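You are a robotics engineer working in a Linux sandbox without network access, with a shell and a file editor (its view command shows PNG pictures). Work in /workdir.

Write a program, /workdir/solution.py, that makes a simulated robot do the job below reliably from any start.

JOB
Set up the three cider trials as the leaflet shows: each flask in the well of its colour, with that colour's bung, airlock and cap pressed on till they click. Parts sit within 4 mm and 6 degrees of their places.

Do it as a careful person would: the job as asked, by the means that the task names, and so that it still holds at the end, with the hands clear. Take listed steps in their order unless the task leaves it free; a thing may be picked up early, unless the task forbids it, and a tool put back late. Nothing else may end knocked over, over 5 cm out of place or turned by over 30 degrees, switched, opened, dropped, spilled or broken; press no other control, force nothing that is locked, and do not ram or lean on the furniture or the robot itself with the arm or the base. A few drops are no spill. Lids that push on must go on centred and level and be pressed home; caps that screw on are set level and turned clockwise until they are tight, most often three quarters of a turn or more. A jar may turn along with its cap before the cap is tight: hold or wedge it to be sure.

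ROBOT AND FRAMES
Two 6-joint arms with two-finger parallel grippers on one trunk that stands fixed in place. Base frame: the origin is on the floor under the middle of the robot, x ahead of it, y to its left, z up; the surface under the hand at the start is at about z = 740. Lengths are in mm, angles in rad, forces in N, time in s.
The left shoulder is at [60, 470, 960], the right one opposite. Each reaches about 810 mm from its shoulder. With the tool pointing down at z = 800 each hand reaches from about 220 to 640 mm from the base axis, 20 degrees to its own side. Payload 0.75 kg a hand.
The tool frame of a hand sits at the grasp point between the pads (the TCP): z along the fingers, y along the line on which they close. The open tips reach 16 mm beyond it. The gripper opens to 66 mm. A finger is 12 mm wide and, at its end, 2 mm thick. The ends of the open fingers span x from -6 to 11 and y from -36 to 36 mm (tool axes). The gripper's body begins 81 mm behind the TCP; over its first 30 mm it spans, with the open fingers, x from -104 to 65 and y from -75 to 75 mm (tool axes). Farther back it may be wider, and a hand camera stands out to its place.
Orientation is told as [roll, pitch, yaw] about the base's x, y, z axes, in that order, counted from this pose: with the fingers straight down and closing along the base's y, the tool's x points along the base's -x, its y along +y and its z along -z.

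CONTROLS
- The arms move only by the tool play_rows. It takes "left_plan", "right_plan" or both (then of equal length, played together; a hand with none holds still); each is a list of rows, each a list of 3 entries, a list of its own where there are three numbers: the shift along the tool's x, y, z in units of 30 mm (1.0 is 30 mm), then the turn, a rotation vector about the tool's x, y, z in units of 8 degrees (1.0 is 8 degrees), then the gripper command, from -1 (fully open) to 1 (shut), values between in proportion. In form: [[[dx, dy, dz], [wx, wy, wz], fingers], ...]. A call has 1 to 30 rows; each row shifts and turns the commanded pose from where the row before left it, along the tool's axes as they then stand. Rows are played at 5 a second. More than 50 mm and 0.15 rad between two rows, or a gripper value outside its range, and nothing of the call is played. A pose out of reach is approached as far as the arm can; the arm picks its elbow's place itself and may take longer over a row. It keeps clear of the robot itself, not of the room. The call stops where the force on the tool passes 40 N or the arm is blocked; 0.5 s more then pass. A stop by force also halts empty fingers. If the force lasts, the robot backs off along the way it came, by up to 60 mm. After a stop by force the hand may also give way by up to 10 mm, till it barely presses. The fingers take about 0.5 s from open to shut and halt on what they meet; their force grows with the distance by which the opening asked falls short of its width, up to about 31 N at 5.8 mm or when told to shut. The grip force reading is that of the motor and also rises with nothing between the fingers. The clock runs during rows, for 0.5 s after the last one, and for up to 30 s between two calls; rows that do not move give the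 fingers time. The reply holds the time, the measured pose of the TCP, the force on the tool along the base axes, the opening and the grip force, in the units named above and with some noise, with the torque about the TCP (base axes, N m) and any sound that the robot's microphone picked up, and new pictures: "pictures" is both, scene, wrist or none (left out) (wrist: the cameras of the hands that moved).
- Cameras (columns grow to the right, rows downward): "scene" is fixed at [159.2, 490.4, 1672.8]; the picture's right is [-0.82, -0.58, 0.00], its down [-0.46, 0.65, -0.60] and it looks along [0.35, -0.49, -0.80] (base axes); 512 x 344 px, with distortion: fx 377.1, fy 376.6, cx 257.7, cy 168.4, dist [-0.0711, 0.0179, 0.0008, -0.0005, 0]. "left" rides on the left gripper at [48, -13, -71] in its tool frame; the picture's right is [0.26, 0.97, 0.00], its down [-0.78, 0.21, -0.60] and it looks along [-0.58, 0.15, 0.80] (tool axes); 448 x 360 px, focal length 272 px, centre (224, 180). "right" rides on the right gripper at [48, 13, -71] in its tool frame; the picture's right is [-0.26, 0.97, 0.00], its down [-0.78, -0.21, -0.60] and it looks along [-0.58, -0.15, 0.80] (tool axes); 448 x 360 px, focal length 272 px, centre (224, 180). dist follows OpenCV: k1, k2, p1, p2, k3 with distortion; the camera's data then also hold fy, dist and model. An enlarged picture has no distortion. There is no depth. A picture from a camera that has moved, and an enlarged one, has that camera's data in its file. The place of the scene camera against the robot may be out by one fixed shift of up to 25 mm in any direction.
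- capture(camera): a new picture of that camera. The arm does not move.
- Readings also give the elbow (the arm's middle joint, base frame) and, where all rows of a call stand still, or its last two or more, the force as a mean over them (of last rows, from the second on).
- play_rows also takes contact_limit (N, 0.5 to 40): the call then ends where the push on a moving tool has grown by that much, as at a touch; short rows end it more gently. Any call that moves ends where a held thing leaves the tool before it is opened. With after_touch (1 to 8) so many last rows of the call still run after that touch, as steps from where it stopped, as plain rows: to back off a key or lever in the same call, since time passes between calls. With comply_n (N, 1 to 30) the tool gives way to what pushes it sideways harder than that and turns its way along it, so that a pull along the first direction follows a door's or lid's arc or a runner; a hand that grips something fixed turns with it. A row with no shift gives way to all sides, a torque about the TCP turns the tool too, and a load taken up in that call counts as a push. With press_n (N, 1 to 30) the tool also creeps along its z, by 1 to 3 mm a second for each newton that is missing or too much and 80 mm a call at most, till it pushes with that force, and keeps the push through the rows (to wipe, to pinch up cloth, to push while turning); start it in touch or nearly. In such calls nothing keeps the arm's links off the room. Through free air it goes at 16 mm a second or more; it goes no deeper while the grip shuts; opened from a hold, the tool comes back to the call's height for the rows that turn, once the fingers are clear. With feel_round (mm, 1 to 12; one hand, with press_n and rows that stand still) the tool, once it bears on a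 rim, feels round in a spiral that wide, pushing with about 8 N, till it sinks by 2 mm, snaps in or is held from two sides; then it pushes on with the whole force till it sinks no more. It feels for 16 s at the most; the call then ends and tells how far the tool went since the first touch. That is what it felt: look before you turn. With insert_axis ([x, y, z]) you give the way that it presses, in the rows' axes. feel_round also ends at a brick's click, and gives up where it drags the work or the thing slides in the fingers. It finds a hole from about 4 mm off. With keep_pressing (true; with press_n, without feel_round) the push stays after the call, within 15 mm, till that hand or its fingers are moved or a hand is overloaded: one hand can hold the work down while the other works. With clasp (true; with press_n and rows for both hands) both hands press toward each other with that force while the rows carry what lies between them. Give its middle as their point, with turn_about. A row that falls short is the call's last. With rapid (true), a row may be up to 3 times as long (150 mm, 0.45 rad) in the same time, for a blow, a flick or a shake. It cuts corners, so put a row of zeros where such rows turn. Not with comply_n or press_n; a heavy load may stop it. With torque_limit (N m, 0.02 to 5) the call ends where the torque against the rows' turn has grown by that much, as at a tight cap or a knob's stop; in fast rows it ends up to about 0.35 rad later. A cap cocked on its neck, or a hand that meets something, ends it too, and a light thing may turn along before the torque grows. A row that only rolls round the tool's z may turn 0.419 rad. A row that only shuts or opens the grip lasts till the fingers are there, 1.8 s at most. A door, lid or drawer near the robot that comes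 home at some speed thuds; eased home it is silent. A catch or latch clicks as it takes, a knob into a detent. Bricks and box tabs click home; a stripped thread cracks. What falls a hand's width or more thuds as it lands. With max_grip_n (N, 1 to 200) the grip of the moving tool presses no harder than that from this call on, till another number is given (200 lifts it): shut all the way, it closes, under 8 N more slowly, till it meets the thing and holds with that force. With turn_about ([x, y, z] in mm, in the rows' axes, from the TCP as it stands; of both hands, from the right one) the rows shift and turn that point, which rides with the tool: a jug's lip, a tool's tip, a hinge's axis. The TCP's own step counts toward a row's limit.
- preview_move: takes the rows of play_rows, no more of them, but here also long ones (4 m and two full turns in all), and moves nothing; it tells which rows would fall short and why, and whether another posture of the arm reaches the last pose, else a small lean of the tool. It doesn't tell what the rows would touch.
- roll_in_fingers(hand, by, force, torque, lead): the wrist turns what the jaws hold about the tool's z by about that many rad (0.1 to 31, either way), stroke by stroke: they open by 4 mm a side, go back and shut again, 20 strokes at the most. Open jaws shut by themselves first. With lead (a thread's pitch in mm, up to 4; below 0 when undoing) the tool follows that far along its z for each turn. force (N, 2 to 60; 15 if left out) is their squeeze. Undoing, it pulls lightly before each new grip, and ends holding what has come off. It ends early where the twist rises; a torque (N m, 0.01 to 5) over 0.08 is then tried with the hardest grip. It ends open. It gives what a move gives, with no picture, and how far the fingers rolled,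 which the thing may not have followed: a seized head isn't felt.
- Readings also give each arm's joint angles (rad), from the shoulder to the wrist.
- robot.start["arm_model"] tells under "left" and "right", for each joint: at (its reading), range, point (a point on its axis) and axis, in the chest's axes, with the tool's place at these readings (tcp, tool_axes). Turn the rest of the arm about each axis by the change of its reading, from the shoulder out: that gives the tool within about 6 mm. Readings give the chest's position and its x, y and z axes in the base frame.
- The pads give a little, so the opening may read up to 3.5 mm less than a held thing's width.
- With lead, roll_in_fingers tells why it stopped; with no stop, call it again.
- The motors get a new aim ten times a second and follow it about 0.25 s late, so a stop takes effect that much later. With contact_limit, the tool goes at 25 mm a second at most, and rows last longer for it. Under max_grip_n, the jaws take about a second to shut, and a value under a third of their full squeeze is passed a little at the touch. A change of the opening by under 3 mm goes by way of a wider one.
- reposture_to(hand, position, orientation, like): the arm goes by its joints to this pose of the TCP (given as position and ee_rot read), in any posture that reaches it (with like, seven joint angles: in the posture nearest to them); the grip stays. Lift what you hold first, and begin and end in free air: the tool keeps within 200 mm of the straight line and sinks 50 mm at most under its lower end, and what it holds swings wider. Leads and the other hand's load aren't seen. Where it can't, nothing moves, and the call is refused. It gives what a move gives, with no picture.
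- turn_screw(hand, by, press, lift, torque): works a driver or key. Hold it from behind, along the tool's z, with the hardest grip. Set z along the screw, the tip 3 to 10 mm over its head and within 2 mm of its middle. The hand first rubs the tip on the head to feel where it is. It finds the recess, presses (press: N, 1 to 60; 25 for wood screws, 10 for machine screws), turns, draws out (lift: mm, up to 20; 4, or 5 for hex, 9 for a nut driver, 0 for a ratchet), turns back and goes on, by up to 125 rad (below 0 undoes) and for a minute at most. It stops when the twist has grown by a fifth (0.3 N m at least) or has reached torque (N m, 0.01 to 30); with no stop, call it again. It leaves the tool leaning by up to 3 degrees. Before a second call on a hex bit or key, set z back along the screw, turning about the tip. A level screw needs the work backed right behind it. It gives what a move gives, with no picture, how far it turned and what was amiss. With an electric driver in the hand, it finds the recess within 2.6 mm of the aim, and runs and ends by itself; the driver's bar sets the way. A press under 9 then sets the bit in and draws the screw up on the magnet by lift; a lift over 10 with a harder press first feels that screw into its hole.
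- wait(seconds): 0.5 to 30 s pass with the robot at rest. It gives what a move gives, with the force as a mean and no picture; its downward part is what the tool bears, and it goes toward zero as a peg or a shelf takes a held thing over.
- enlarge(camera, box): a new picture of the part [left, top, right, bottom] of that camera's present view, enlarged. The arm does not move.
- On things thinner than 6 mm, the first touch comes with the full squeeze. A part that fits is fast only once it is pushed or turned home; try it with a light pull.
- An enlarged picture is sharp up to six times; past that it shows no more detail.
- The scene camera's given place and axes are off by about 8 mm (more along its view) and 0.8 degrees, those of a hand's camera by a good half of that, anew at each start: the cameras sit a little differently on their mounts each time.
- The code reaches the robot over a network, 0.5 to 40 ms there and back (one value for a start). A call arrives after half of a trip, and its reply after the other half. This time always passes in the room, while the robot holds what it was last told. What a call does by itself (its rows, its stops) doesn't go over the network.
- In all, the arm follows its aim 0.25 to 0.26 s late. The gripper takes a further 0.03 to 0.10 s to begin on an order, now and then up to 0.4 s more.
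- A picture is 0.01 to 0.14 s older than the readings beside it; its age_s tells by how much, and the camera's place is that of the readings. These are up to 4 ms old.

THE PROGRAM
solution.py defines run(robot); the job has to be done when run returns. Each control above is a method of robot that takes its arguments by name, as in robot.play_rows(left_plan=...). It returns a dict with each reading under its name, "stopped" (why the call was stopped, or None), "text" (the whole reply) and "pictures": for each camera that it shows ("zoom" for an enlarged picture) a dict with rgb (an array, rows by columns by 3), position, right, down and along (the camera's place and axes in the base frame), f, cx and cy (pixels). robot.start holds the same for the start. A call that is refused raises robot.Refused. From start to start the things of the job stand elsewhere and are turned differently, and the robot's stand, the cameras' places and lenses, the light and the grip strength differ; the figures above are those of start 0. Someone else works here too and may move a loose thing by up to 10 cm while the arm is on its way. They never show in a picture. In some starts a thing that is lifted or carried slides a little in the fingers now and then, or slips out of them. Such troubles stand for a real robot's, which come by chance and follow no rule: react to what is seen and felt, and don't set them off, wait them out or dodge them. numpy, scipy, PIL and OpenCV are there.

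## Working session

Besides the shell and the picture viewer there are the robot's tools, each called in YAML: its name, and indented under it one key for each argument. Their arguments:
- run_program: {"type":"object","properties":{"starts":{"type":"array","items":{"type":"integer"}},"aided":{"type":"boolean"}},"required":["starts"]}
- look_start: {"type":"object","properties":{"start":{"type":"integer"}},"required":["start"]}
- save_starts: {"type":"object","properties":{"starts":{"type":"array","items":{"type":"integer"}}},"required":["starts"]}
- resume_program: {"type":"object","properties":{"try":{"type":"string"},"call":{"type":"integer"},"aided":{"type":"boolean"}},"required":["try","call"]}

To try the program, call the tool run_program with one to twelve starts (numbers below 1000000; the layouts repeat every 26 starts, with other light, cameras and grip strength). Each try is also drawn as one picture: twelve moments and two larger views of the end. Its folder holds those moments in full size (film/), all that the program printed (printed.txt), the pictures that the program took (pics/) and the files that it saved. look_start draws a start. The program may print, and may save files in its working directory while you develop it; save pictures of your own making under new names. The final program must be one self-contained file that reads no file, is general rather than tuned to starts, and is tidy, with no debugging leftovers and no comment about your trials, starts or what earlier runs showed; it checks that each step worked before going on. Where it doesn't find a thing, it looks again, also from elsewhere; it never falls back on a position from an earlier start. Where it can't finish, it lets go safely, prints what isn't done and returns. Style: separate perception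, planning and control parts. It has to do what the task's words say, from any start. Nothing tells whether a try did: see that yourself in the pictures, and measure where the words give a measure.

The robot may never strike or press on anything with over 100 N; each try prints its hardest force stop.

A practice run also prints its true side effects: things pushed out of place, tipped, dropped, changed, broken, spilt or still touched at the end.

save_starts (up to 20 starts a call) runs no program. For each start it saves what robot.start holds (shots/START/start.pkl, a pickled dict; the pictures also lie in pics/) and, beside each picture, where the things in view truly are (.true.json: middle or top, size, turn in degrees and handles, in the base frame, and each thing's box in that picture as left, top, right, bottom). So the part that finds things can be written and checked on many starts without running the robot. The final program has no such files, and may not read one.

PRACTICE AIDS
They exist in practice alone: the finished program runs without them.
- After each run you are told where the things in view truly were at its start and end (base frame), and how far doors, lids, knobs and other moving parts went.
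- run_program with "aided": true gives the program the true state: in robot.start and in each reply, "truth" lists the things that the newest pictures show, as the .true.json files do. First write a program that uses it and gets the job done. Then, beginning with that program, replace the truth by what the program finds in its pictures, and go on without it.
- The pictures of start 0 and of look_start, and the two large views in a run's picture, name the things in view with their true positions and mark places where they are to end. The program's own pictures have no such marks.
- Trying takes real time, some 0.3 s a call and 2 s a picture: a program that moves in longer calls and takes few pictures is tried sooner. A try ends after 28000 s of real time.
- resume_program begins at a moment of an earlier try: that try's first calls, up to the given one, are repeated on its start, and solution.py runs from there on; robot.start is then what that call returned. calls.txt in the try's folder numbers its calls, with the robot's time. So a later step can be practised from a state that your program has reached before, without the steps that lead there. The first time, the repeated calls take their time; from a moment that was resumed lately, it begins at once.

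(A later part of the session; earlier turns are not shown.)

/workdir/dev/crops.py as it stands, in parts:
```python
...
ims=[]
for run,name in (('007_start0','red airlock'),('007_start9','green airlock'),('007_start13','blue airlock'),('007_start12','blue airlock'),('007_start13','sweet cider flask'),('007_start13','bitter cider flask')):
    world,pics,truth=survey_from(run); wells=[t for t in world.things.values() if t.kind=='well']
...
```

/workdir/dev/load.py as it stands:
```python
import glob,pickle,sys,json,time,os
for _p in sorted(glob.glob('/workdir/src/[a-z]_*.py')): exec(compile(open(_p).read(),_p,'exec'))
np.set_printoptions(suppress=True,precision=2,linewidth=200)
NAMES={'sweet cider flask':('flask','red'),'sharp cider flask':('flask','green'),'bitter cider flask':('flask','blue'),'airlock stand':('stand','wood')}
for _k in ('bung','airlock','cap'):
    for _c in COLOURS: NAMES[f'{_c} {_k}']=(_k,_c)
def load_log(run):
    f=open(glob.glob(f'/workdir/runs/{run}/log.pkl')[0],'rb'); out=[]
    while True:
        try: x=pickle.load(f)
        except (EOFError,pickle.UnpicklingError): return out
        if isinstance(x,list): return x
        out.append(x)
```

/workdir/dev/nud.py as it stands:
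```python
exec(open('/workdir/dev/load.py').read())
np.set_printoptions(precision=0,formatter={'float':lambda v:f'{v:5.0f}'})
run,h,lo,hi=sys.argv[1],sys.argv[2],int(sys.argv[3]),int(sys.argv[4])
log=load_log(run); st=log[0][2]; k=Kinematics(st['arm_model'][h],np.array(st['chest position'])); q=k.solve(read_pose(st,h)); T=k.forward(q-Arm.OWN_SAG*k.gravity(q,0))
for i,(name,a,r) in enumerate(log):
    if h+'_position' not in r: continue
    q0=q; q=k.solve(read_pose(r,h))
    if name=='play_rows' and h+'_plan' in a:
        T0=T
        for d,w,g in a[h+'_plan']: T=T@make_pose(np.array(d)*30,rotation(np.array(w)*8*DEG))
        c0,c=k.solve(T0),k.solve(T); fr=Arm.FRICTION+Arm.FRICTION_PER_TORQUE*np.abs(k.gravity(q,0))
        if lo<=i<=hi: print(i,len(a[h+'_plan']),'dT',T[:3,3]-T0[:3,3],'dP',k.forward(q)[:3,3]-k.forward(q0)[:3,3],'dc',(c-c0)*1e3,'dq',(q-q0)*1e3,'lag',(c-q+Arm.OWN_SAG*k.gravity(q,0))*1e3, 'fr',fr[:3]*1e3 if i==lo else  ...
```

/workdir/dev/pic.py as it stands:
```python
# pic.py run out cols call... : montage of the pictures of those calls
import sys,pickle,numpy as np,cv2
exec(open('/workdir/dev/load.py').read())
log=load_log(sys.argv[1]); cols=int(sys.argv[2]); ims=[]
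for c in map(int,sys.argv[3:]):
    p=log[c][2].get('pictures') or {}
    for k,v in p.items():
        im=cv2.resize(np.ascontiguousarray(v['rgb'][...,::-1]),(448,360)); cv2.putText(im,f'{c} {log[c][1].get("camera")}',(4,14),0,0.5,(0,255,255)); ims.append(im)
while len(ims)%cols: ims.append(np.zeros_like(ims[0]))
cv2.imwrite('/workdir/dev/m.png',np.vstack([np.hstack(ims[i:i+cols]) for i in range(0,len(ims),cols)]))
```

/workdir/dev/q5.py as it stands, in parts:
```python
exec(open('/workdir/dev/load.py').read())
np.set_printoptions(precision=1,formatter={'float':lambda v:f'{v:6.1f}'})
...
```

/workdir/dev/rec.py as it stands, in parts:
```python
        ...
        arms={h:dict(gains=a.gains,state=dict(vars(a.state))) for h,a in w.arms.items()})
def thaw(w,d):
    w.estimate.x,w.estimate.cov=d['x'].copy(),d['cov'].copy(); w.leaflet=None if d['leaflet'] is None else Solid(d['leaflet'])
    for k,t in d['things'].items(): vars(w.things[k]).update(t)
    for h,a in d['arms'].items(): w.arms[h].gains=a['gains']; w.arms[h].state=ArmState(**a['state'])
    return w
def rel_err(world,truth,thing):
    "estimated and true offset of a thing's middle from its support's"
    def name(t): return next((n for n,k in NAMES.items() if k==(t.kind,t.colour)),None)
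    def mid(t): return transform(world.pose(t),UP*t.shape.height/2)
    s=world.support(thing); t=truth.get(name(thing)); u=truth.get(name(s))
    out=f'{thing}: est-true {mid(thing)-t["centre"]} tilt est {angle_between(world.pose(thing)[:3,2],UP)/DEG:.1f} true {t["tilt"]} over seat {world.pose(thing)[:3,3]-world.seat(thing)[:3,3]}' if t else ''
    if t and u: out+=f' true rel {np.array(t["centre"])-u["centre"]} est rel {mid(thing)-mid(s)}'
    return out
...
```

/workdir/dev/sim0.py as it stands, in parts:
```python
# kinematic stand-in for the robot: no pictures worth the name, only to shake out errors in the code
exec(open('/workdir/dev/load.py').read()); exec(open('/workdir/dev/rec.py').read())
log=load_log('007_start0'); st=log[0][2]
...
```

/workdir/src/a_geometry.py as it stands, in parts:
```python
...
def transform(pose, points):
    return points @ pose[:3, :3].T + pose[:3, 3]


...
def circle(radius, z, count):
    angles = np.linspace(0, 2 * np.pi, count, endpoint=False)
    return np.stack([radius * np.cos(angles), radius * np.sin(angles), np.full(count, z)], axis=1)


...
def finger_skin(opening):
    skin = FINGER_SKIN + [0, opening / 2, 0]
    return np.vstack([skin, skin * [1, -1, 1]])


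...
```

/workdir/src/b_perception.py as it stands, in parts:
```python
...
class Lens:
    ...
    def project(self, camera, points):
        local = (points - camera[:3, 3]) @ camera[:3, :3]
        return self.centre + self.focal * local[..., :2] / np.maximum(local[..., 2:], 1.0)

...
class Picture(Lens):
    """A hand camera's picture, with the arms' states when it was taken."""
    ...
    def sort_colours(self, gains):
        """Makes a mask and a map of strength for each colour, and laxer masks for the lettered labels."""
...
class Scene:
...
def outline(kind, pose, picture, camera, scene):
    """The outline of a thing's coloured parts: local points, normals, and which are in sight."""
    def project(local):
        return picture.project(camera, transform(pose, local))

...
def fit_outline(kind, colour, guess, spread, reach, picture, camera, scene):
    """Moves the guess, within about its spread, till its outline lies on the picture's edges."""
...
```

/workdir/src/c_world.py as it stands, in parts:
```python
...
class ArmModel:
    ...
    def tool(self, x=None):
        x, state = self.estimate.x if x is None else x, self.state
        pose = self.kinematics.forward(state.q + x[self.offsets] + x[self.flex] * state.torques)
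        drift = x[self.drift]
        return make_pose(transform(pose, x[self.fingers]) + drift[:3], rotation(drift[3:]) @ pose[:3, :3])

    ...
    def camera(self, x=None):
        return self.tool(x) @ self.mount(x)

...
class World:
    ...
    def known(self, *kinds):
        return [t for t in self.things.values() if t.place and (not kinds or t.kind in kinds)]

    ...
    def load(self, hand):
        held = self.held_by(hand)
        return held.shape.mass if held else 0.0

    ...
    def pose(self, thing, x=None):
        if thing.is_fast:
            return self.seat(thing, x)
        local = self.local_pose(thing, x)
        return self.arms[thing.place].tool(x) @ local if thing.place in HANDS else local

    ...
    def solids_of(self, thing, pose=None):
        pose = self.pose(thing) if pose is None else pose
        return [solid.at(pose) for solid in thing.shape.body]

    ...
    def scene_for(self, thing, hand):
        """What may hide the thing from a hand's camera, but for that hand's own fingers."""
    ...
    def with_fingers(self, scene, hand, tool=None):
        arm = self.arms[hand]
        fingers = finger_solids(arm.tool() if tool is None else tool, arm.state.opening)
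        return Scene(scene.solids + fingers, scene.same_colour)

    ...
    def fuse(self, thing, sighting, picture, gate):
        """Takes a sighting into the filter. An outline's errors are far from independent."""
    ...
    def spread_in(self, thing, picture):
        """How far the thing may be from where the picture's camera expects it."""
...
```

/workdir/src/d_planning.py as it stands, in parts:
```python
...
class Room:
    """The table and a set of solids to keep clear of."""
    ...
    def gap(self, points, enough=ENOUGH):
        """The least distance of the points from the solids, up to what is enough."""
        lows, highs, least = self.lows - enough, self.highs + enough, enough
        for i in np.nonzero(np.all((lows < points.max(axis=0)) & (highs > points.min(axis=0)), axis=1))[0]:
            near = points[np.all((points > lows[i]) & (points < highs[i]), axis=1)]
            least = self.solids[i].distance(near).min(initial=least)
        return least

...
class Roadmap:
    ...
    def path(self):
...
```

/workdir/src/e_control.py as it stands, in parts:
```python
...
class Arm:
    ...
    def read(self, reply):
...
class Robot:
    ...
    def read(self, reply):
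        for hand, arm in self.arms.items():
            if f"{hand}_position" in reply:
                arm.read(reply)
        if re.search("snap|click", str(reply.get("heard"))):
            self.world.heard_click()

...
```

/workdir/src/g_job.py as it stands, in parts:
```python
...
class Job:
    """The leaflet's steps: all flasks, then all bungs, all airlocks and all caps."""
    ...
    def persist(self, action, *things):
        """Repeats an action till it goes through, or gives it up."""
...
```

View /workdir/dev/m.png

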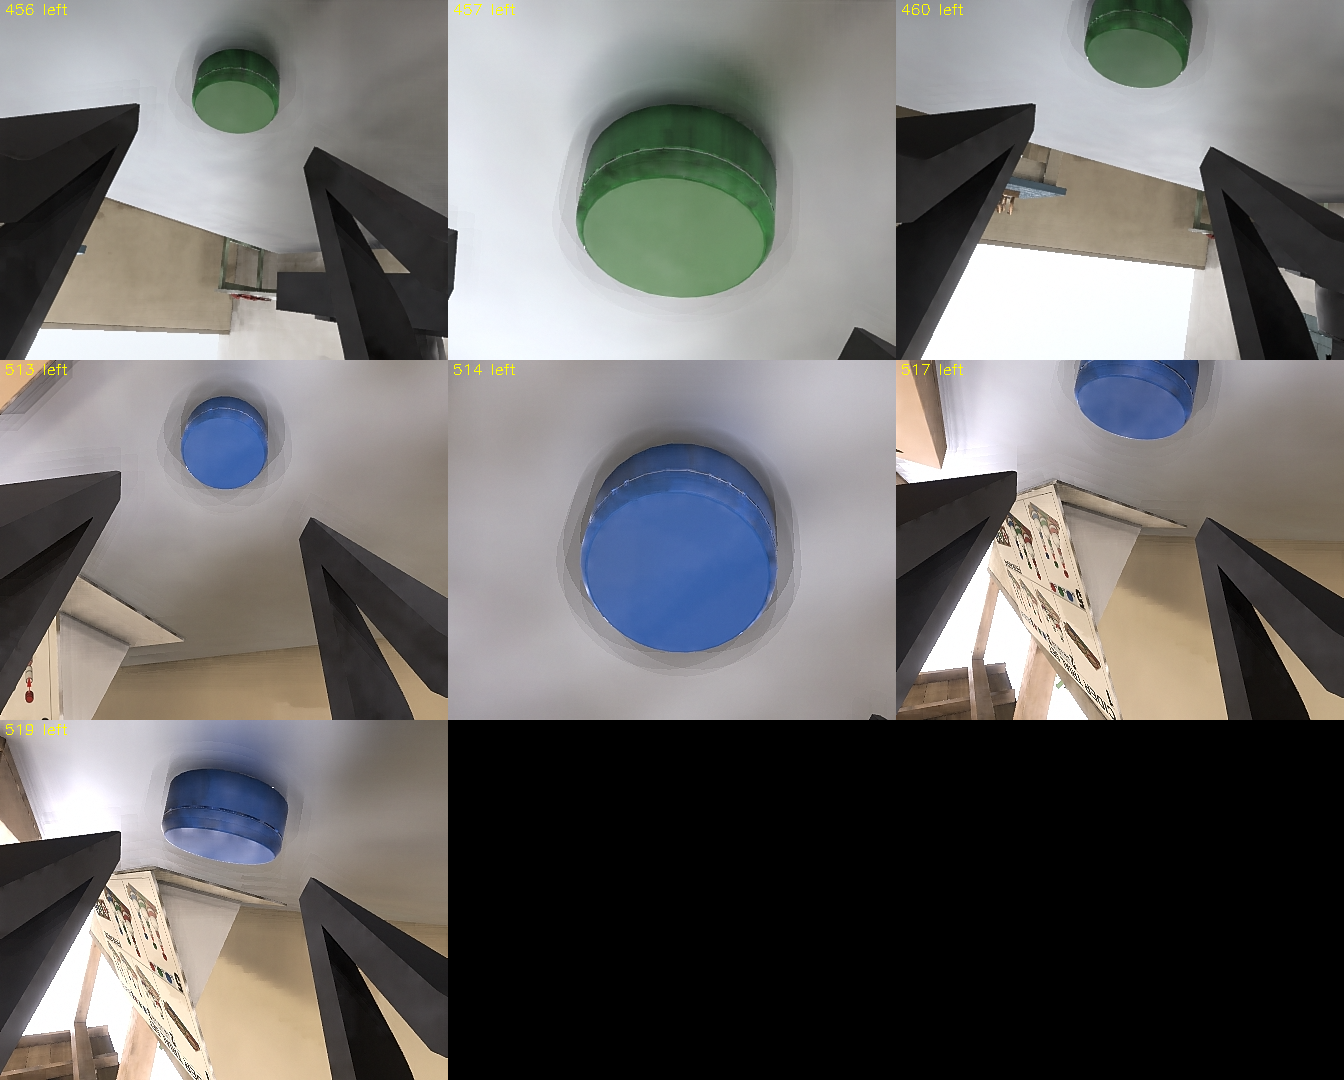

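```bash
cd /workdir; cat src/b_perception.py
```

```text
# ======================================================================================
# Perception
# ======================================================================================

class Lens:
    """How a camera's view maps to its picture."""

    def __init__(self, data):
        self.focal, self.centre = data["f"], np.array([data["cx"], data["cy"]])
        self.size = np.array(data["rgb"].shape[1::-1])

    def project(self, camera, points):
        local = (points - camera[:3, 3]) @ camera[:3, :3]
        return self.centre + self.focal * local[..., :2] / np.maximum(local[..., 2:], 1.0)

    def rays(self, camera, pixels):
        flat = (np.atleast_2d(pixels) - self.centre) / self.focal
        return np.column_stack([flat, np.ones(len(flat))]) @ camera[:3, :3].T

    def on_plane(self, camera, pixel, z):
        """Where the pixel's ray meets the level plane, or None."""
        ray = self.rays(camera, pixel)[0]
        length = (z - camera[2, 3]) / min(ray[2], -1e-6)
        return camera[:3, 3] + ray * length if 0 < length < 1200 else None

    def contains(self, pixels, border=3):
        return np.all((pixels > border) & (pixels < self.size - border), axis=-1)


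class Picture(Lens):
    """A hand camera's picture, with the arms' states when it was taken."""

    def __init__(self, hand, data, states):
        super().__init__(data)
        self.hand, self.states, self.rgb = hand, states, data["rgb"]

    def sort_colours(self, gains):
        """Makes a mask and a map of strength for each colour, and laxer masks for the lettered labels."""
        smooth = cv2.GaussianBlur((self.rgb * (gains / np.float32(255))).astype(np.float32), (0, 0), 0.6)
        hue, saturation, self.value = cv2.split(cv2.cvtColor(smooth, cv2.COLOR_RGB2HSV))

        def mask(first_hue, last_hue, least_saturation):
            in_range = (hue - first_hue) % 360 < (last_hue - first_hue) % 360
            return (in_range & (saturation > least_saturation) & (self.value > 0.1)).astype(np.uint8)

        self.masks = {"red": mask(340, 13, 0.38), "green": mask(80, 165, 0.22), "blue": mask(200, 245, 0.36),
                      "wood": mask(18, 44, 0.26), "foam": mask(28, 75, 0.1)}
        labels = {"red": mask(320, 13, 0.2), "green": mask(72, 175, 0.12), "blue": mask(195, 290, 0.2)}
        self.labels = {colour: labels[colour] & cv2.dilate(self.masks[colour], np.ones((21, 21))) for colour in COLOURS}
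        r, g, b = cv2.split(smooth)
        self.strength = {"red": r - 2 * g + b, "green": 2 * g - r - b, "blue": b - (r + g) / 2, "wood": r - b}


def sample(image, pixels):
    return ndimage.map_coordinates(image, [pixels[..., 1] - 0.5, pixels[..., 0] - 0.5],
                                   order=1, mode="nearest", output=np.float32)


def white_balance(images):
    """Gains that make the table grey."""
    pixels = np.vstack([image[::4, ::4].reshape(-1, 3) for image in images]).astype(np.float32)
    top = pixels.max(axis=1)
    grey = np.median(pixels[(np.ptp(pixels, axis=1) < 0.25 * top) & (top > 80) & (top < 245)], axis=0)
    return np.nan_to_num(grey.mean() / grey, nan=1.0)


def find_edges(mask, strength, pixels, normals, reach):
    """How far along each outward normal the mask ends, and whether it does so within reach."""
    steps = np.arange(-reach - 2, reach + 2.01, 0.5)
    lines = pixels[:, None] + normals[:, None] * steps[None, :, None]
    inside = sample(mask, lines) > 0.5
    leaves = (inside[:, :-1] & ~inside[:, 1:])[:, 4:-4]
    nearest = np.where(leaves, np.abs(steps[4:-5] + 0.25), np.inf).argmin(axis=1) + 4
    window = nearest[:, None] + np.arange(-4, 5)
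    fall = np.take_along_axis(-np.diff(sample(strength, lines), axis=1), window, axis=1)
    weight = np.maximum(fall, 0) ** 2 + 1e-9
    return (weight * (steps[window] + 0.25)).sum(axis=1) / weight.sum(axis=1), leaves.any(axis=1)


def polygon_normals(polygon):
    """Outward normals of a convex polygon's sides."""
    sides = np.roll(polygon, -1, axis=0) - polygon
    normals = np.column_stack([sides[:, 1], -sides[:, 0]])
    normals /= np.linalg.norm(normals, axis=1, keepdims=True) + 1e-9
    return normals * np.sign((normals * (polygon - polygon.mean(axis=0))).sum())


def hull_order(pixels):
    return cv2.convexHull(pixels.astype(np.float32), returnPoints=False)[:, 0]


def covered(hull_pixels, pixels, margin):
    """Which pixels lie within the margin of the convex hull of the others."""
    polygon = hull_pixels[hull_order(hull_pixels)]
    normals = polygon_normals(polygon)
    return (pixels @ normals.T - (polygon * normals).sum(axis=1)).max(axis=1) < margin


def silhouette(sections, project):
    """Points on the outline of a union of convex sections, with its normals in the picture."""
    images = [project(section) for section in sections]
    all_points, all_normals = [], []
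    for section, image in zip(sections, images):
        order = hull_order(image)
        corners, polygon = section[order], image[order]
        lengths = np.linalg.norm(np.roll(polygon, -1, axis=0) - polygon, axis=1) + 1e-9
        run = np.concatenate([[0], np.cumsum(lengths)])
        stations = np.linspace(0, run[-1], int(np.clip(run[-1] / 2, 16, 64)), endpoint=False)
        side = np.searchsorted(run, stations, "right") - 1
        share = ((stations - run[side]) / lengths[side])[:, None]
        points = corners[side] * (1 - share) + np.roll(corners, -1, axis=0)[side] * share
        free = np.ones(len(points), bool)
        for neighbour in images:
            if neighbour is not image:
                free &= ~covered(neighbour, project(points), 0.7)
        all_points.append(points[free])
        all_normals.append(polygon_normals(polygon)[side][free])
    return np.vstack(all_points), np.vstack(all_normals)


def ring_outline(project):
    """Both edges of a well's painted ring."""
    inner, outer = (circle(radius, 0, 40) for radius in RING_RADII)
    normals = [polygon_normals(project(edge)) for edge in (inner, outer)]
    normals = [n + np.roll(n, 1, axis=0) for n in normals]
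    normals = np.vstack([-normals[0], normals[1]])
    return np.vstack([inner, outer]), normals / (np.linalg.norm(normals, axis=1, keepdims=True) + 1e-9)


def band_outline(project, eye):
    """The edges of that side of a flask's label which faces the eye."""
    half = np.arccos(min(BAND_RADIUS / max(norm(eye[:2]), 1.0), 0.99))
    low, high = BAND_HEIGHTS

    def on_band(angle, z):
        angle, z = np.broadcast_arrays(azimuth_of(eye) + angle, z)
        return np.column_stack([BAND_RADIUS * np.cos(angle), BAND_RADIUS * np.sin(angle), z])

    arc, post = np.linspace(-0.85, 0.85, 24) * half, np.linspace(low + 3, high - 3, 7)
    edges = [(on_band(arc, z), on_band(arc + 0.02, z), on_band(arc, (low + high) / 2)) for z in (low, high)]
    edges += [(on_band(a, post), on_band(a, post + 1), on_band(a * 0.7, post)) for a in (-half, half)]
    points, ahead, inward = (np.vstack(part) for part in zip(*edges))
    along = project(ahead) - project(points)
    normals = np.column_stack([along[:, 1], -along[:, 0]]) / (np.linalg.norm(along, axis=1)[:, None] + 1e-9)
    return points, normals * np.sign((normals * (project(points) - project(inward))).sum(axis=1))[:, None]


@dataclass
class Scene:
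    """What can keep a thing's outline from being seen: solids, and parts of its own colour."""
    solids: list
    same_colour: list = field(default_factory=list)


def outline(kind, pose, picture, camera, scene):
    """The outline of a thing's coloured parts: local points, normals, and which are in sight."""
    def project(local):
        return picture.project(camera, transform(pose, local))

    eye = transform(inverse(pose), camera[:3, 3])
    if kind == "well":
        points, normals = ring_outline(project)
    elif kind == "flask":
        points, normals = band_outline(project, eye)
    else:
        points, normals = silhouette(SHAPES[kind].marks, project)
    pixels, placed = project(points), transform(pose, points)
    in_sight = picture.contains(pixels) & ((placed - camera[:3, 3]) @ camera[:3, 2] > 20)
    if kind == "airlock":
        in_sight &= ~SHAPES[kind].body[-1].hides(eye, points, 0.3)
    if kind == "flask":
        in_sight &= np.arctan2(eye[2] - BAND_HEIGHTS[0], norm(eye[:2]) - BAND_RADIUS) < 68 * DEG
    ray = placed.mean(axis=0) - camera[:3, 3]
    spread = np.linalg.norm(points - points.mean(axis=0), axis=1).max()
    for solid in scene.solids:
        towards = solid.centre - camera[:3, 3]
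        if norm(towards - ray * np.clip(towards @ ray / (ray @ ray), 0, 1)) < solid.radius + spread + 2:
            in_sight &= ~solid.hides(camera[:3, 3], placed, 0.5)
    for mark in scene.same_colour:
        if np.all((mark - camera[:3, 3]) @ camera[:3, 2] > 20):
            in_sight &= ~covered(picture.project(camera, mark), pixels, 2.0)
    return points, normals, in_sight


def nudged(pose, change):
    """The pose shifted in its parent's frame and tipped about its own x and y."""
    return make_pose(pose[:3, 3] + change[:3], pose[:3, :3] @ rotation([change[3], change[4], 0]))


LEAST_MATCH = {"flask": 0.5, "stand": 0.6, "well": 0.7, "bung": 0.7, "airlock": 0.7, "cap": 0.7}


@dataclass
class Sighting:
    """A shape fitted to a picture, with the edges that bear it out."""
    kind: str
    colour: str
    pose: np.ndarray
    points: np.ndarray
    normals: np.ndarray
    edges: np.ndarray
    scale: float
    swelling: float
    in_sight: float
    match: float
    vividness: float

    @property
    def convincing(self):
        return (self.match > LEAST_MATCH[self.kind] + 0.1 and self.in_sight > 0.5
                and abs(self.swelling) < 0.8 + 0.6 * self.scale)

    @property
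    def score(self):
        return self.match + 0.25 * self.in_sight + self.vividness


def fit_outline(kind, colour, guess, spread, reach, picture, camera, scene):
    """Moves the guess, within about its spread, till its outline lies on the picture's edges."""
    middle = transform(guess, SHAPES[kind].marks[-1].mean(axis=0))
    depth = (middle - camera[:3, 3]) @ camera[:3, 2]
    if depth < 40:
        return None
    scale = picture.focal / depth
    mask = picture.labels[colour] if kind == "flask" else picture.masks[colour]
    if kind in ("flask", "stand"):
        mask = cv2.morphologyEx(mask, cv2.MORPH_CLOSE, np.ones((int(3 * scale) * 2 + 3,) * 2, np.uint8))
    tolerance = max(1.3, (1.6 if kind in ("flask", "stand") else 0.9) * scale)
    reaches = np.geomspace(max(reach * scale, 2 * tolerance), 1.5 * tolerance, 6)
    change, spread = np.zeros(6), np.append(spread, 0.6 + 0.3 * scale)
    for step, span in enumerate([*reaches, tolerance]):
        pose = nudged(guess, change)
        points, normals, in_sight = outline(kind, pose, picture, camera, scene)
        if in_sight.sum() < 8:
            return None
        points, normals = points[in_sight], normals[in_sight]
        pixels = picture.project(camera, transform(pose, points))
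        offsets, found = find_edges(mask, picture.strength[colour], pixels + normals * change[5], normals, span)
        if found.sum() < 8:
            return None
        if step == len(reaches):
            break
        slopes = np.column_stack([
            ((picture.project(camera, transform(nudged(guess, change + d), points)) - pixels)
             * normals).sum(axis=1) / d.sum() for d in np.diag([0.1, 0.1, 0.1, 1e-3, 1e-3, 0])[:5]]
            + [np.ones(len(points))])
        weights = found / (1 + (offsets / (0.5 * span)) ** 2) * 24 / len(points) / (0.2 * span) ** 2
        normal = slopes.T @ (slopes * weights[:, None]) + np.diag(spread ** -2.0)
        change += np.linalg.solve(normal, slopes.T @ (weights * offsets) - change / spread ** 2)
    found &= np.abs(offsets) < tolerance
    edges = pixels + normals * (offsets + change[5])[:, None]
    vividness = sample(picture.strength[colour], edges - normals * 2.5 * scale).mean()
    return Sighting(kind, colour, pose, points[found], normals[found], edges[found],
                    scale, change[5], in_sight.mean(), found.mean(), vividness)


def top_has_hole(sighting, picture, camera):
    """Whether the middle of a round part's top is darker than the rest of it; None if unclear."""
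    height = SHAPES[sighting.kind].height
    if angle_between(sighting.pose[:3, 2], camera[:3, 3] - sighting.pose[:3, 3]) > 68 * DEG:
        return None
    middle, rim = (sample(picture.value, picture.project(camera, transform(sighting.pose, ring)))
                   for ring in (revolved([(1, height), (3, height)]), circle(11, height, 16)))
    return bool(np.percentile(middle, 25) < 0.8 * np.median(rim))


def shows_foam(sighting, picture, camera):
    """Whether the foam on the cider is where a sighted flask would have it."""
    pixels = picture.project(camera, transform(sighting.pose, revolved([(14, FOAM_HEIGHT), (28, FOAM_HEIGHT)])))
    return (sample(picture.masks["foam"], pixels) * picture.contains(pixels)).mean() > 0.45


def resting_pose(kind, position, azimuth=0.0, floor=TABLE):
    axes = lying(azimuth) if kind in LYING_KINDS else np.eye(3)
    return make_pose([position[0], position[1], floor + REST_HEIGHT[kind]], axes)


def is_lying(pose):
    return abs(pose[2, 2]) < 0.7


def resting_spread(pose, across, height, tilt):
    return np.array([across, across, height, tilt, 0.5 if is_lying(pose) else tilt])


def on_table(position):
    return all(low < value < high for value, (low, high) in zip(position, TABLE_AREA))


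def template_guesses(kind, mask, picture, camera):
    """Places where the mask, seen from above, looks most like a well's ring or like the stand."""
    cell = 3.0
    xs, ys = (np.arange(low, high, cell) for low, high in TABLE_AREA)
    z = TABLE + REST_HEIGHT[kind] + (7 if kind == "stand" else 0)
    grid = np.stack(np.meshgrid(xs, ys, [z], indexing="ij"), axis=-1)[:, :, 0]
    pixels = picture.project(camera, grid)
    above = sample(mask, pixels) * picture.contains(pixels)
    u, v = np.mgrid[-36:37, -36:37] * cell
    guesses = []
    for azimuth in np.arange(0, np.pi, 10 * DEG) if kind == "stand" else [0.0]:
        if kind == "stand":
            c, s = np.cos(azimuth), np.sin(azimuth)
            beyond = np.maximum(np.abs(u * c + v * s) - 85, np.abs(v * c - u * s) - 26)
        else:
            beyond = np.abs(np.hypot(u, v) - np.mean(RING_RADII)) - 4
        core, surround = beyond < 0, (beyond > 6) & (beyond < 18)
        response = cv2.filter2D(above, -1, (core / core.sum() - surround / surround.sum()).astype(np.float32))
        i, j = np.unravel_index(response.argmax(), response.shape)
        guesses.append((response[i, j], resting_pose(kind, (xs[i], ys[j]), azimuth)))
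    strength, pose = max(guesses, key=lambda guess: guess[0])
    return [pose] if strength > (0.5 if kind == "stand" else 0.15) else []


def blob_guesses(kind, mask, picture, camera, floor=TABLE):
    """Poses on a level floor in which a thing of this kind could explain a patch of the mask."""
    middle = floor + {"flask": np.mean(BAND_HEIGHTS), "bung": 22, "airlock": 16, "cap": 11}[kind]
    least, most = {"flask": (200, 4000), "bung": (350, 3000), "airlock": (70, 2500), "cap": (350, 3000)}[kind]
    if kind == "flask":
        mask = cv2.morphologyEx(mask, cv2.MORPH_CLOSE, np.ones((5, 5), np.uint8))
    count, labels, stats, centroids = cv2.connectedComponentsWithStats(mask)
    guesses = []
    for label in np.nonzero(stats[1:, cv2.CC_STAT_AREA] >= 20)[0] + 1:
        spot = picture.on_plane(camera, centroids[label] + 0.5, middle)
        if spot is None or not on_table(spot):
            continue
        scale = picture.focal / ((spot - camera[:3, 3]) @ camera[:3, 2])
        area = stats[label, cv2.CC_STAT_AREA] / scale ** 2
        if not least < area < most:
            continue
        if kind == "flask":
            away = turn_z(azimuth_of(spot - camera[:3, 3]))
            guesses += [resting_pose(kind, spot + away @ [28, side, 0]) for side in (0, -22, 22)]
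            continue
        depth = cv2.distanceTransform((labels == label).astype(np.uint8), cv2.DIST_L2, 5) / scale
        for _ in range(3):
            row, column = np.unravel_index(depth.argmax(), depth.shape)
            spot = picture.on_plane(camera, [column + 0.5, row + 0.5], middle)
            if spot is None or depth.max() < (3 if kind == "airlock" else 9):
                break
            if kind != "airlock":
                guesses.append(resting_pose(kind, spot, floor=floor))
            elif depth.max() < 13:
                guesses += [resting_pose(kind, spot - 21 * lying(azimuth)[:, 2], azimuth, floor)
                            for azimuth in np.arange(8) * np.pi / 4]
                if floor == TABLE:
                    guesses.append(make_pose(picture.on_plane(camera, [column, row], floor + 22) - 18 * UP))
            cv2.circle(depth, (int(column), int(row)), int(max(24, 1.6 * depth.max()) * scale), 0, -1)
    return guesses


def finger_edges(darkest, picture, mount, reach):
    """Outline points of the open fingertips in the tool frame, their normals and their edges."""
    points, normals = [], []
    for frame in finger_frames(picture.states[picture.hand].opening):
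        tip, tip_normals = silhouette([transform(frame, FINGER_END)], lambda p: picture.project(mount, p))
        near_end = tip[:, 2] > -14
        points.append(tip[near_end])
        normals.append(tip_normals[near_end])
    points, normals = np.vstack(points), np.vstack(normals)
    pixels = picture.project(mount, points)
    level = cv2.threshold((darkest * 255).clip(0, 255).astype(np.uint8), 0, 255, cv2.THRESH_OTSU)[0] / 255
    offsets, found = find_edges((darkest < level).astype(np.uint8), -darkest, pixels, normals, reach)
    found &= picture.contains(pixels)
    return points[found], normals[found], (pixels + normals * offsets[:, None])[found]


def triangulate(shots):
    """Points in space from the features that pairs of pictures share; shots are (picture, camera)."""
    sift, matcher = cv2.SIFT_create(), cv2.BFMatcher()
    features = []
    for picture, camera in shots:
        keys, descriptors = sift.detectAndCompute(cv2.cvtColor(picture.rgb, cv2.COLOR_RGB2GRAY), None)
        if len(keys) > 10:
            rays = picture.rays(camera, np.array([key.pt for key in keys]) + 0.5)
            features.append((camera[:3, 3], rays / np.linalg.norm(rays, axis=1, keepdims=True), descriptors))
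    points = []
    for (eye_a, rays_a, seen_a), (eye_b, rays_b, seen_b) in itertools.combinations(features, 2):
        for best, second in matcher.knnMatch(seen_a, seen_b, k=2):
            a, b = rays_a[best.queryIdx], rays_b[best.trainIdx]
            if best.distance < 0.8 * second.distance and a @ b < np.cos(8 * DEG):
                lengths = np.linalg.solve([[1, -a @ b], [a @ b, -1]], [(eye_b - eye_a) @ a, (eye_b - eye_a) @ b])
                ends = eye_a + a * lengths[0], eye_b + b * lengths[1]
                if lengths.min() > 120 and norm(ends[0] - ends[1]) < 5:
                    points.append(np.mean(ends, axis=0))
    return np.reshape(points, (-1, 3))


def find_leaflet(points):
    """The leaning sheet on which most of the raised points lie, as a solid, or None."""
    points = points[(points[:, 2] > TABLE + 15) & (points[:, 2] < TABLE + LEAFLET_HEIGHT)]
    if len(points) < 15:
        return None
    fits = []
    for yaw in np.arange(-35, 35.1, 0.5) * DEG:
        local = points @ turn_z(yaw)
        feet = local[:, 0] - (local[:, 2] - TABLE) * np.tan(LEAFLET_LEAN)
        votes = np.exp(-0.5 * ((feet[:, None] - feet) / 4) ** 2)
        on_sheet = votes[votes.sum(axis=1).argmax()] > 0.2
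        fits.append((votes.sum(axis=1).max(), yaw, np.median(feet[on_sheet]), local[on_sheet, 1]))
    strength, yaw, foot, along = max(fits, key=lambda fit: fit[0])
    if strength < 12:
        return None
    within = (along > along[:, None] - 5) & (along < along[:, None] + LEAFLET_WIDTH - 15)
    first, last = np.percentile(along[within[within.sum(axis=1).argmax()]], [2, 98])
    sides = (min(last + 15 - LEAFLET_WIDTH, first - 15), max(first - 15 + LEAFLET_WIDTH, last + 15))
    top = box((foot + LEAFLET_HEIGHT * np.tan(LEAFLET_LEAN),), sides, (TABLE + LEAFLET_HEIGHT,))
    return Solid(np.vstack([box((foot, foot + LEAFLET_DEPTH), sides, (TABLE,)), top]) @ turn_z(yaw).T)
```

```bash
cd /workdir; cp -r src dev/src_022; cat > dev/replay.py <<'EOF'
# replay(run, call): the Job as it stood right before that call, by re-running that run's code on the logged replies
import glob,pickle,sys,os,re as _re
_src=os.environ.get('SRC','src')
for _p in sorted(glob.glob(f'/workdir/{_src}/[a-z]_*.py')): exec(compile(open(_p).read(),_p,'exec'))
exec(open('/workdir/dev/load.py').read().split('\n',2)[2])
exec('def thaw'+open('/workdir/dev/rec.py').read().split('def thaw')[1].split('def rel_err')[0])
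class Stop(BaseException): pass
class Replayer:
    class Refused(Exception): pass
    def __init__(s,log,i,end): s.log,s.i,s.end,s.start=log,i,end,log[0][2]
    def __getattr__(s,name):
        def f(**k):
            if s.i+1>=s.end: raise Stop
            s.i+=1; assert s.log[s.i][0]==name,(s.i,name,s.log[s.i][0]); return s.log[s.i][2]
        return f
def truth_at(log,n):
    t={}
    for _,_,r in log[:n+1]:
        for x in r.get('truth') or []: t[x['name']]=x
    return t
def replay(run,call,log=None):
    log=log or load_log(run); cps={int(os.path.basename(p).split('_')[1]):p for p in glob.glob(f'/workdir/runs/{run}/cp_[0-9]*.pkl')}
    n=max(c for c in cps if c<call); cp=pickle.load(open(cps[n],'rb')); R=Replayer(log,n,call); job=Job(R); thaw(job.world,cp['world'])
    for h,(aim,f,b) in cp['arms'].items(): a=job.skills.arms[h]; a.aim,a.fingers,a.borne=aim,f,b
    w=os.path.basename(cps[n])[:-4].split('_'); th=job.world.things[w[-1],w[-2]]
    try: job.persist(job.bring_forward if 'fw' in w else job.install,th)
    except Stop: pass
    return job,log
def picture_of(job,log,call):
    k,r=log[call][1:]; return Picture(k['camera'],list(r['pictures'].values())[0],{h:a.state for h,a in job.world.arms.items()})
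def draw(job,pic,things,k=2):
    w=job.world; pic.sort_colours(w.arms[pic.hand].gains); cam=w.arms[pic.hand].camera(); im=cv2.resize(np.ascontiguousarray(pic.rgb[...,::-1]),None,fx=k,fy=k)
    for t in things:
        m=cv2.resize(pic.masks[t.colour],None,fx=k,fy=k,interpolation=0); im[cv2.morphologyEx(m,cv2.MORPH_GRADIENT,np.ones((2,2)))>0]=(255,255,255)
        P=w.pose(t); pts,_,ok=outline(t.kind,P,pic,cam,w.with_fingers(w.scene_for(t,pic.hand),pic.hand))
        for p,o in zip(pic.project(cam,transform(P,pts)),ok): cv2.circle(im,(int(p[0]*k),int(p[1]*k)),2,(0,255,255) if o else (255,0,255),-1)
    return im
EOF
cat > /tmp/t3.py <<'EOF'
exec(open('/workdir/dev/replay.py').read())
ims=[]
for run,call,c in (('022_start6',460,'green'),('022_start10',519,'blue')):
    job,log=replay(run,call); pic=picture_of(job,log,call); w=job.world; t=w.things['cap',c]; ims.append(draw(job,pic,[t])[:300])
    sp=1.5*w.spread_in(t,pic)+[1,1,1,.01,.01]; s=fit_outline(t.kind,c,w.pose(t),sp,np.clip(2*sp[:3].max(),4,20),pic,w.arms['left'].camera(),w.with_fingers(w.scene_for(t,'left'),'left'))
    print(sp,s.match,s.in_sight,s.pose[:3,3]-w.pose(t)[:3,3],s.swelling,w.fuse(t,s,pic,40))
cv2.imwrite('dev/m.png',np.vstack(ims))
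log=load_log('022_start9'); last={}
for i,(n,k,r) in enumerate(log[:135]):
    for t in r.get('truth') or []:
        if t['name'] in ('red airlock','blue airlock','blue cap'):
            v=(t['centre'],t['yaw'])
            if last.get(t['name'])!=v and t['centre'][2]<760: print(i,t['name'],v)
            last[t['name']]=v
EOF
python /tmp/t3.py; awk -v a=82 -v b=135 'match($0,/^\[[0-9]+\]/){n=substr($0,2,RLENGTH-2)+0} n>=a&&n<=b' runs/022_start9/notes.txt | grep -v CHECK| cut -c1-170
```

```text
[2.78 2.81 2.78 0.02 0.02] 0.6666666666666666 0.703125 [ 0.06  0.63 -0.32] -0.38508522453646216 True
[2.12 2.41 2.25 0.02 0.02] 0.609375 1.0 [ 0.96 -1.46 -0.33] -0.7012493817161038 True
0 red airlock ([584.0, 30.0, 756.0], -41.0)
0 blue airlock ([640.0, 25.0, 756.0], -14.0)
0 blue cap ([569.0, 69.0, 748.0], 89.0)
79 red airlock ([589.0, 26.0, 756.0], -41.0)
80 red airlock ([588.0, 27.0, 756.0], -42.0)
81 red airlock ([594.0, 21.0, 756.0], -40.0)
95 blue cap ([571.0, 68.0, 749.0], 89.0)
99 blue cap ([261.0, 3.0, 758.0], 3.0)
100 blue cap ([262.0, 0.0, 748.0], 3.0)
121 red airlock ([595.0, 19.0, 756.0], -44.0)
121 blue airlock ([683.0, 11.0, 756.0], 167.0)
125 red airlock ([292.0, 402.0, 756.0], -120.0)
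127 red airlock ([290.0, 400.0, 756.0], -121.0)
[82] open left 66 -> 66.2
=== forward blue cap t=199s
[83] travel left n=2 to [583. 104. 808.] z [ 0.   -0.5  -0.87] off [ 0.74  0.47 -2.21] [ 0.04 -0.08 -0.04]
[84] around left rw+ rb+ ba+ bc+
[85] close left blue cap=True  blue cap: est-true [ 8.49 -0.61 -0.48] tilt est 0.1 true 0 over seat [  75.12  178.05 -207.63] true rel [-71.  44.  -8.] est rel [-69.94  4
take blue cap left cost 6.51 widths [39.   39.37] sq False q [-0.69  1.16  0.66  0.12  0.98 -0.69] open 51 at [577.  68. 740.] z [ 0.32 -0.13 -0.94]
[86] open left 51 -> 50.7
[87] travel left n=2 to [579.  72. 801.] z [ 0.32 -0.13 -0.94] off [-0.1  -1.77  0.76] [-0.06 -0.01  0.34]
[89] slide left off [-0.12  0.95 -0.11] [ 0.15  0.44 -0.07] F [-6.   4.5  0.8] push None
[91] settle left miss [1.44 1.54 1.91] F [-7.6  4.9  4.1] bend 0.46
[92] settle left miss [ 1.84 -0.13  1.91] F [-7.4  4.8  4.7] bend 0.43
[93] settle left miss [ 1.08 -0.19  1.54] F [-9.9  8.2  7. ] bend 0.46
[94] settle left miss [-0.7  -0.58  1.49] F [-10.4   9.2   9.2] bend 0.48
[95] open left 0 -> 38.6
[96] slide left off [-1.28 -1.1  -8.31] [0.19 0.61 0.27] F [ 2.8 -1.  -2. ] push None
set_down blue cap at [270.   0. 740.]
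[97] travel left n=2 to [271.  -0. 800.] z [-0.12 -0.33 -0.94] off [ 1.01  1.15 -2.09] [-0.26  0.14  0.05]
[98] close left blue cap=True  blue cap: est-true [ 8.08 -0.98 -0.58] tilt est 2.3 true 2 over seat [-232.65  109.61 -168.75] true rel [-378.  -24.   31.] est rel [-377.5
[99] slide left off [-1.54  1.47 -0.5 ] [ 0.32 -0.03 -0.29] F [-0.8  1.4  1.4] push None
[100] slide left off [-0.93 -0.7   1.82] [ 0.01 -0.06 -0.13] F [-2.5  4.8  4.5] push 1.5981
[101] relax left F [-0.5  0.6  0.9]
[102] open left 62 -> 62.4
[103] slide left off [-0.61 -0.08 -0.55] [ 0.02 -0.21 -0.1 ] F [-0.5 -0.3 -2.2] push None
[104] open left 66 -> 65.9
=== forward red airlock t=242s
[105] travel left n=2 to [576.  19. 801.] z [ 0.71 -0.   -0.7 ] off [ 1.76 -0.79  4.33] [-0.36 -0.48  0.06]
[106] around left gw+ ra+ ba+
[107] close left red airlock=True  red airlock: est-true [8.09 0.06 0.81] tilt est 88.6 true 90 over seat [  74.58 -117.47 -124.74] true rel [   5. -120.    2.] est rel [
[109] travel left n=1 to [ 331.  498. 1059.] z [-0.01  0.   -1.  ] off [ 0.83 -2.18 -1.14] [ 0.23  0.53 -0.25]
[110] travel right n=1 to [588.  -3. 821.] z [ 0.35  0.61 -0.71] off [ 0.04 -0.68  0.22] [-0.09 -0.02 -0.01]
[111] around right gw+ rw+ rb+ ra+ ba+
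[112] close right red airlock=True  red airlock: est-true [8.35 0.73 1.8 ] tilt est 87.8 true 90 over seat [  74.62 -117.06 -124.26] true rel [   5. -120.    2.] est rel 
[113] travel right n=1 to [ 329. -497. 1059.] z [-0. -0. -1.] off [-0.63  2.63 -1.11] [-0.08  0.13 -0.24]
[114] travel left n=1 to [607.  -7. 826.] z [ 0.35 -0.62 -0.71] off [ 0.75 -1.02  3.52] [-0.22  0.07  0.01]
[115] around left ra+
[116] close left red airlock=True  red airlock: est-true [8.42 0.67 1.79] tilt est 87.8 true 90 over seat [  74.59 -117.06 -124.27] true rel [   5. -120.    2.] est rel [
take red airlock left cost 3.82 widths [32. 32.] sq False q [-0.57  1.19  0.68 -0.34  0.7  -1.17] open 44 at [578.  -7. 756.] z [ 0.35 -0.48 -0.8 ]
[117] open left 44 -> 43.9
[118] travel left n=2 to [609.  70. 808.] z [ 0.36 -0.49 -0.8 ] off [3.33 0.1  8.7 ] [-0.54 -0.3   0.39]
[119] slide left off [-1.8   2.54 -8.23] [ 0.19  0.31 -0.09] F [-5.9  4.5  1.6] push None
[120] settle left miss [ 0.54 -0.36  0.28] F [-6.6  4.8  2.2] bend 0.47
[121] open left 0 -> 30.1
[122] slide left off [-0.34  0.57 -1.02] [ 0.2   0.16 -0.05] F [ 1.7 -0.8 -1.9] push None
set_down red airlock at [270. 420. 756.]
[123] travel left n=2 to [337. 378. 803.] z [-0.14  0.08 -0.99] off [ 1.08 -2.91 -2.26] [-0.07 -0.46  0.29]
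[124] slide left off [-1.04  0.16  0.44] [-0.26 -0.07 -0.13] F [ 1.  -0.1  1.9] push None
[125] slide left off [-1.27  0.74  5.24] [ 0.12  0.06 -0.14] F [-6.   1.1 22.6] push 1.6962
[126] relax left F [ 1.9 -1.4  4.4]
[127] open left 66 -> 65.7
[128] slide left off [-2.38  0.97 -1.26] [0.08 0.25 0.03] F [-0.4 -0.7 -3.2] push None
[129] open left 66 -> 65.7
=== forward blue airlock t=318s
=== install green flask t=320s
[130] travel right n=1 to [ 599. -303.  861.] z [ 0.25  0.06 -0.97] off [-1.13 -1.93  0.92] [-0.16  0.    0.01]
[131] around right gf+
[132] close right green flask=True  green flask: est-true [ 8.23 -0.05 -0.05] tilt est 0.3 true 0 over seat [ 179.2  -284.05   -9.86]
take green flask right cost 0.59 widths [36 36] sq True q [ 0.3   0.75  1.24 -0.05  0.44  0.08] open 66 at [ 683. -284.  740.] z [ 0.62  0.17 -0.76]
[133] open right 66 -> 66.1
[134] travel right n=2 to [ 683. -282.  902.] z [ 0.62  0.17 -0.76] off [-0.14  1.88  0.51] [0.33 0.   0.18]
[135] slide right off [ 1.27 -0.75 -1.41] [-0.05 -0.34  0.09] F [-0.6  0.   1.3] push None
```

View /workdir/dev/m.png

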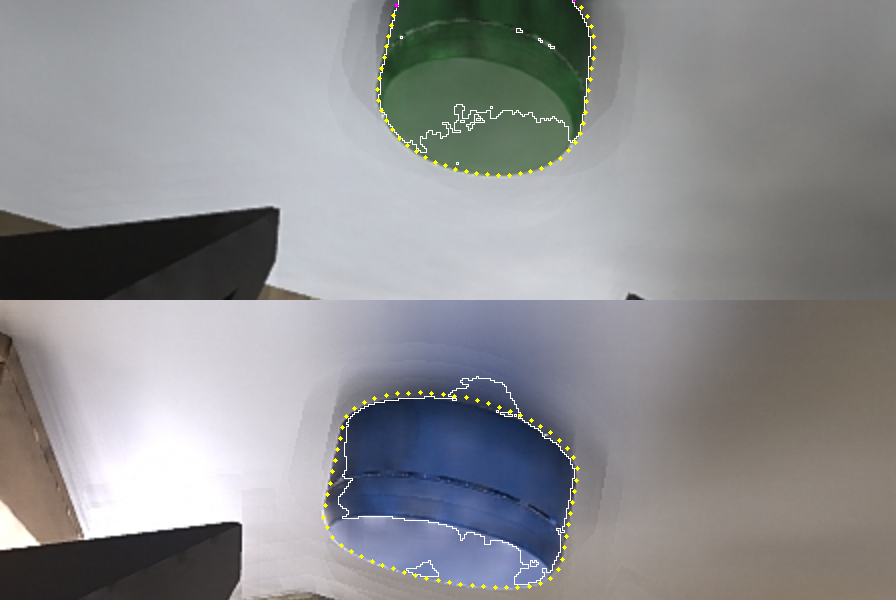

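```bash
cd /workdir; python dev/nud.py 022_start9 left 113 122 | cut -c1-200; python dev/nud.py 022_start16 left 262 270 | cut -c1-200; cat > /tmp/t3.py <<'EOF'
exec(open('/workdir/dev/replay.py').read())
log=load_log('022_start9')
for i in range(104,125): print(i,log[i][0],[(t['name'][0],t['centre']) for t in log[i][2].get('truth') or [] if t['name'] in ('red airlock','blue airlock')])
job,log=replay('022_start9',121,log); w=job.world
for t in w.known('airlock'): print(t,w.pose(t)[:3,3],w.pose(t)[:3,2])
a=w.arms['left']; t=w.things['airlock','blue']; print(Room(w.solids_of(t)).gap(transform(a.tool(),finger_skin(44))))
EOF
python /tmp/t3.py; python dev/pic.py 022_start9 3 106 107 111 112 115 116
```

```text
114 26 dT [  286  -509  -222] dP [  281  -504  -234] dc [ -753  1450 -1292  -464  -877 -2593] dq [ -744  1457 -1292  -461  -866 -2590] lag [    1    16    -7    -0    -2    -2] fr 
117 1 dT [    0     0     0] dP [    0    -1    -0] dc [    0     0     0     0     0     0] dq [   -0    10   -17    -3     6    -2] lag [    1     6    10     3    -8    -0] fr 
118 15 dT [    3    81   -13] dP [    0    79   -18] dc [   79  -190   364    74   -69  1376] dq [   74  -181   364    76   -69  1363] lag [    7    -5    11     0    -8    13] fr 
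119 6 dT [    4   -14   -46] dP [    6    -8   -38] dc [  -16   153  -159    27    35   -33] dq [   -5   127  -130    14    18   -10] lag [   -4    21   -18    14     8   -10] fr 
120 5 dT [    8    -8    -3] dP [    9    -8    -3] dc [   -5    68  -127    27    47   -37] dq [   -5    74  -140    38    57   -44] lag [   -3    17    -5     3    -2    -3] fr 
121 1 dT [    0     0     0] dP [    0    -0    -0] dc [    0     0     0     0     0     0] dq [   -1    -0     1     4    -2    -4] lag [   -2    17    -6    -1     0     1] fr 
122 7 dT [    1    -0    65] dP [   -0     1    44] dc [   -0  -116    21    28    63   -37] dq [    0   -80     9    27    72   -34] lag [   -3   -19     6     0    -8    -2] fr 
266 2 dT [    6     3   -10] dP [    0     1   -14] dc [   10     3    27    -3   -31     9] dq [    1    -1    46    -3   -43    11] lag [    8     6    -8    -3     3     4] fr 
268 5 dT [    2    -1    26] dP [    3    -3    13] dc [    2   -33    -5    -5    -7     3] dq [    2     6   -47    -3    20     2] lag [    8   -33    35    -4   -24     5] fr 
269 5 dT [   -1     1   -10] dP [   -1     2   -11] dc [    0    -5    40    -2   -26     1] dq [    1   -10    54    -2   -39     1] lag [    8   -28    21    -4   -11     5] fr 
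270 2 dT [   -1    -0   -31] dP [    0     0   -11] dc [   -2    38    14     3   -16    -2] dq [   -1    12    10     6   -13    -3] lag [    7    -2    24    -6   -14     6] fr 
104 play_rows [('r', [594.0, 21.0, 756.0]), ('b', [640.0, 25.0, 756.0])]
105 play_rows [('r', [594.0, 21.0, 756.0]), ('b', [640.0, 25.0, 756.0])]
106 capture [('r', [594.0, 21.0, 756.0]), ('b', [640.0, 25.0, 756.0])]
107 enlarge [('r', [594.0, 21.0, 756.0]), ('b', [640.0, 25.0, 756.0])]
108 play_rows [('r', [594.0, 21.0, 756.0]), ('b', [640.0, 25.0, 756.0])]
109 play_rows [('r', [594.0, 21.0, 756.0]), ('b', [640.0, 25.0, 756.0])]
110 play_rows [('r', [594.0, 21.0, 756.0]), ('b', [640.0, 25.0, 756.0])]
111 capture [('r', [594.0, 21.0, 756.0]), ('b', [640.0, 25.0, 756.0])]
112 enlarge [('r', [594.0, 21.0, 756.0]), ('b', [640.0, 25.0, 756.0])]
113 play_rows [('r', [594.0, 21.0, 756.0]), ('b', [640.0, 25.0, 756.0])]
114 play_rows [('r', [594.0, 21.0, 756.0]), ('b', [640.0, 25.0, 756.0])]
115 capture [('r', [594.0, 21.0, 756.0]), ('b', [640.0, 25.0, 756.0])]
116 enlarge [('r', [594.0, 21.0, 756.0]), ('b', [640.0, 25.0, 756.0])]
117 play_rows [('r', [594.0, 21.0, 756.0]), ('b', [640.0, 25.0, 756.0])]
118 play_rows [('r', [594.0, 21.0, 756.0]), ('b', [640.0, 25.0, 756.0])]
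119 play_rows [('r', [594.0, 21.0, 756.0]), ('b', [640.0, 25.0, 756.0])]
120 play_rows [('r', [594.0, 21.0, 756.0]), ('b', [640.0, 25.0, 756.0])]
121 play_rows [('r', [595.0, 19.0, 756.0]), ('b', [683.0, 11.0, 756.0])]
122 play_rows [('r', [594.0, 20.0, 800.0]), ('b', [683.0, 11.0, 756.0])]
123 play_rows [('r', [294.0, 398.0, 790.0]), ('b', [683.0, 11.0, 756.0])]
124 play_rows [('r', [292.0, 402.0, 763.0]), ('b', [683.0, 11.0, 756.0])]
green airlock [267.57 272.73 756.02] [ 0.5  -0.87 -0.  ]
red airlock [577.84  -7.27 756.33] [0.65 0.76 0.04]
blue airlock [657.55  61.07 755.75] [-0.25 -0.97  0.01]
2.628041736185935
```

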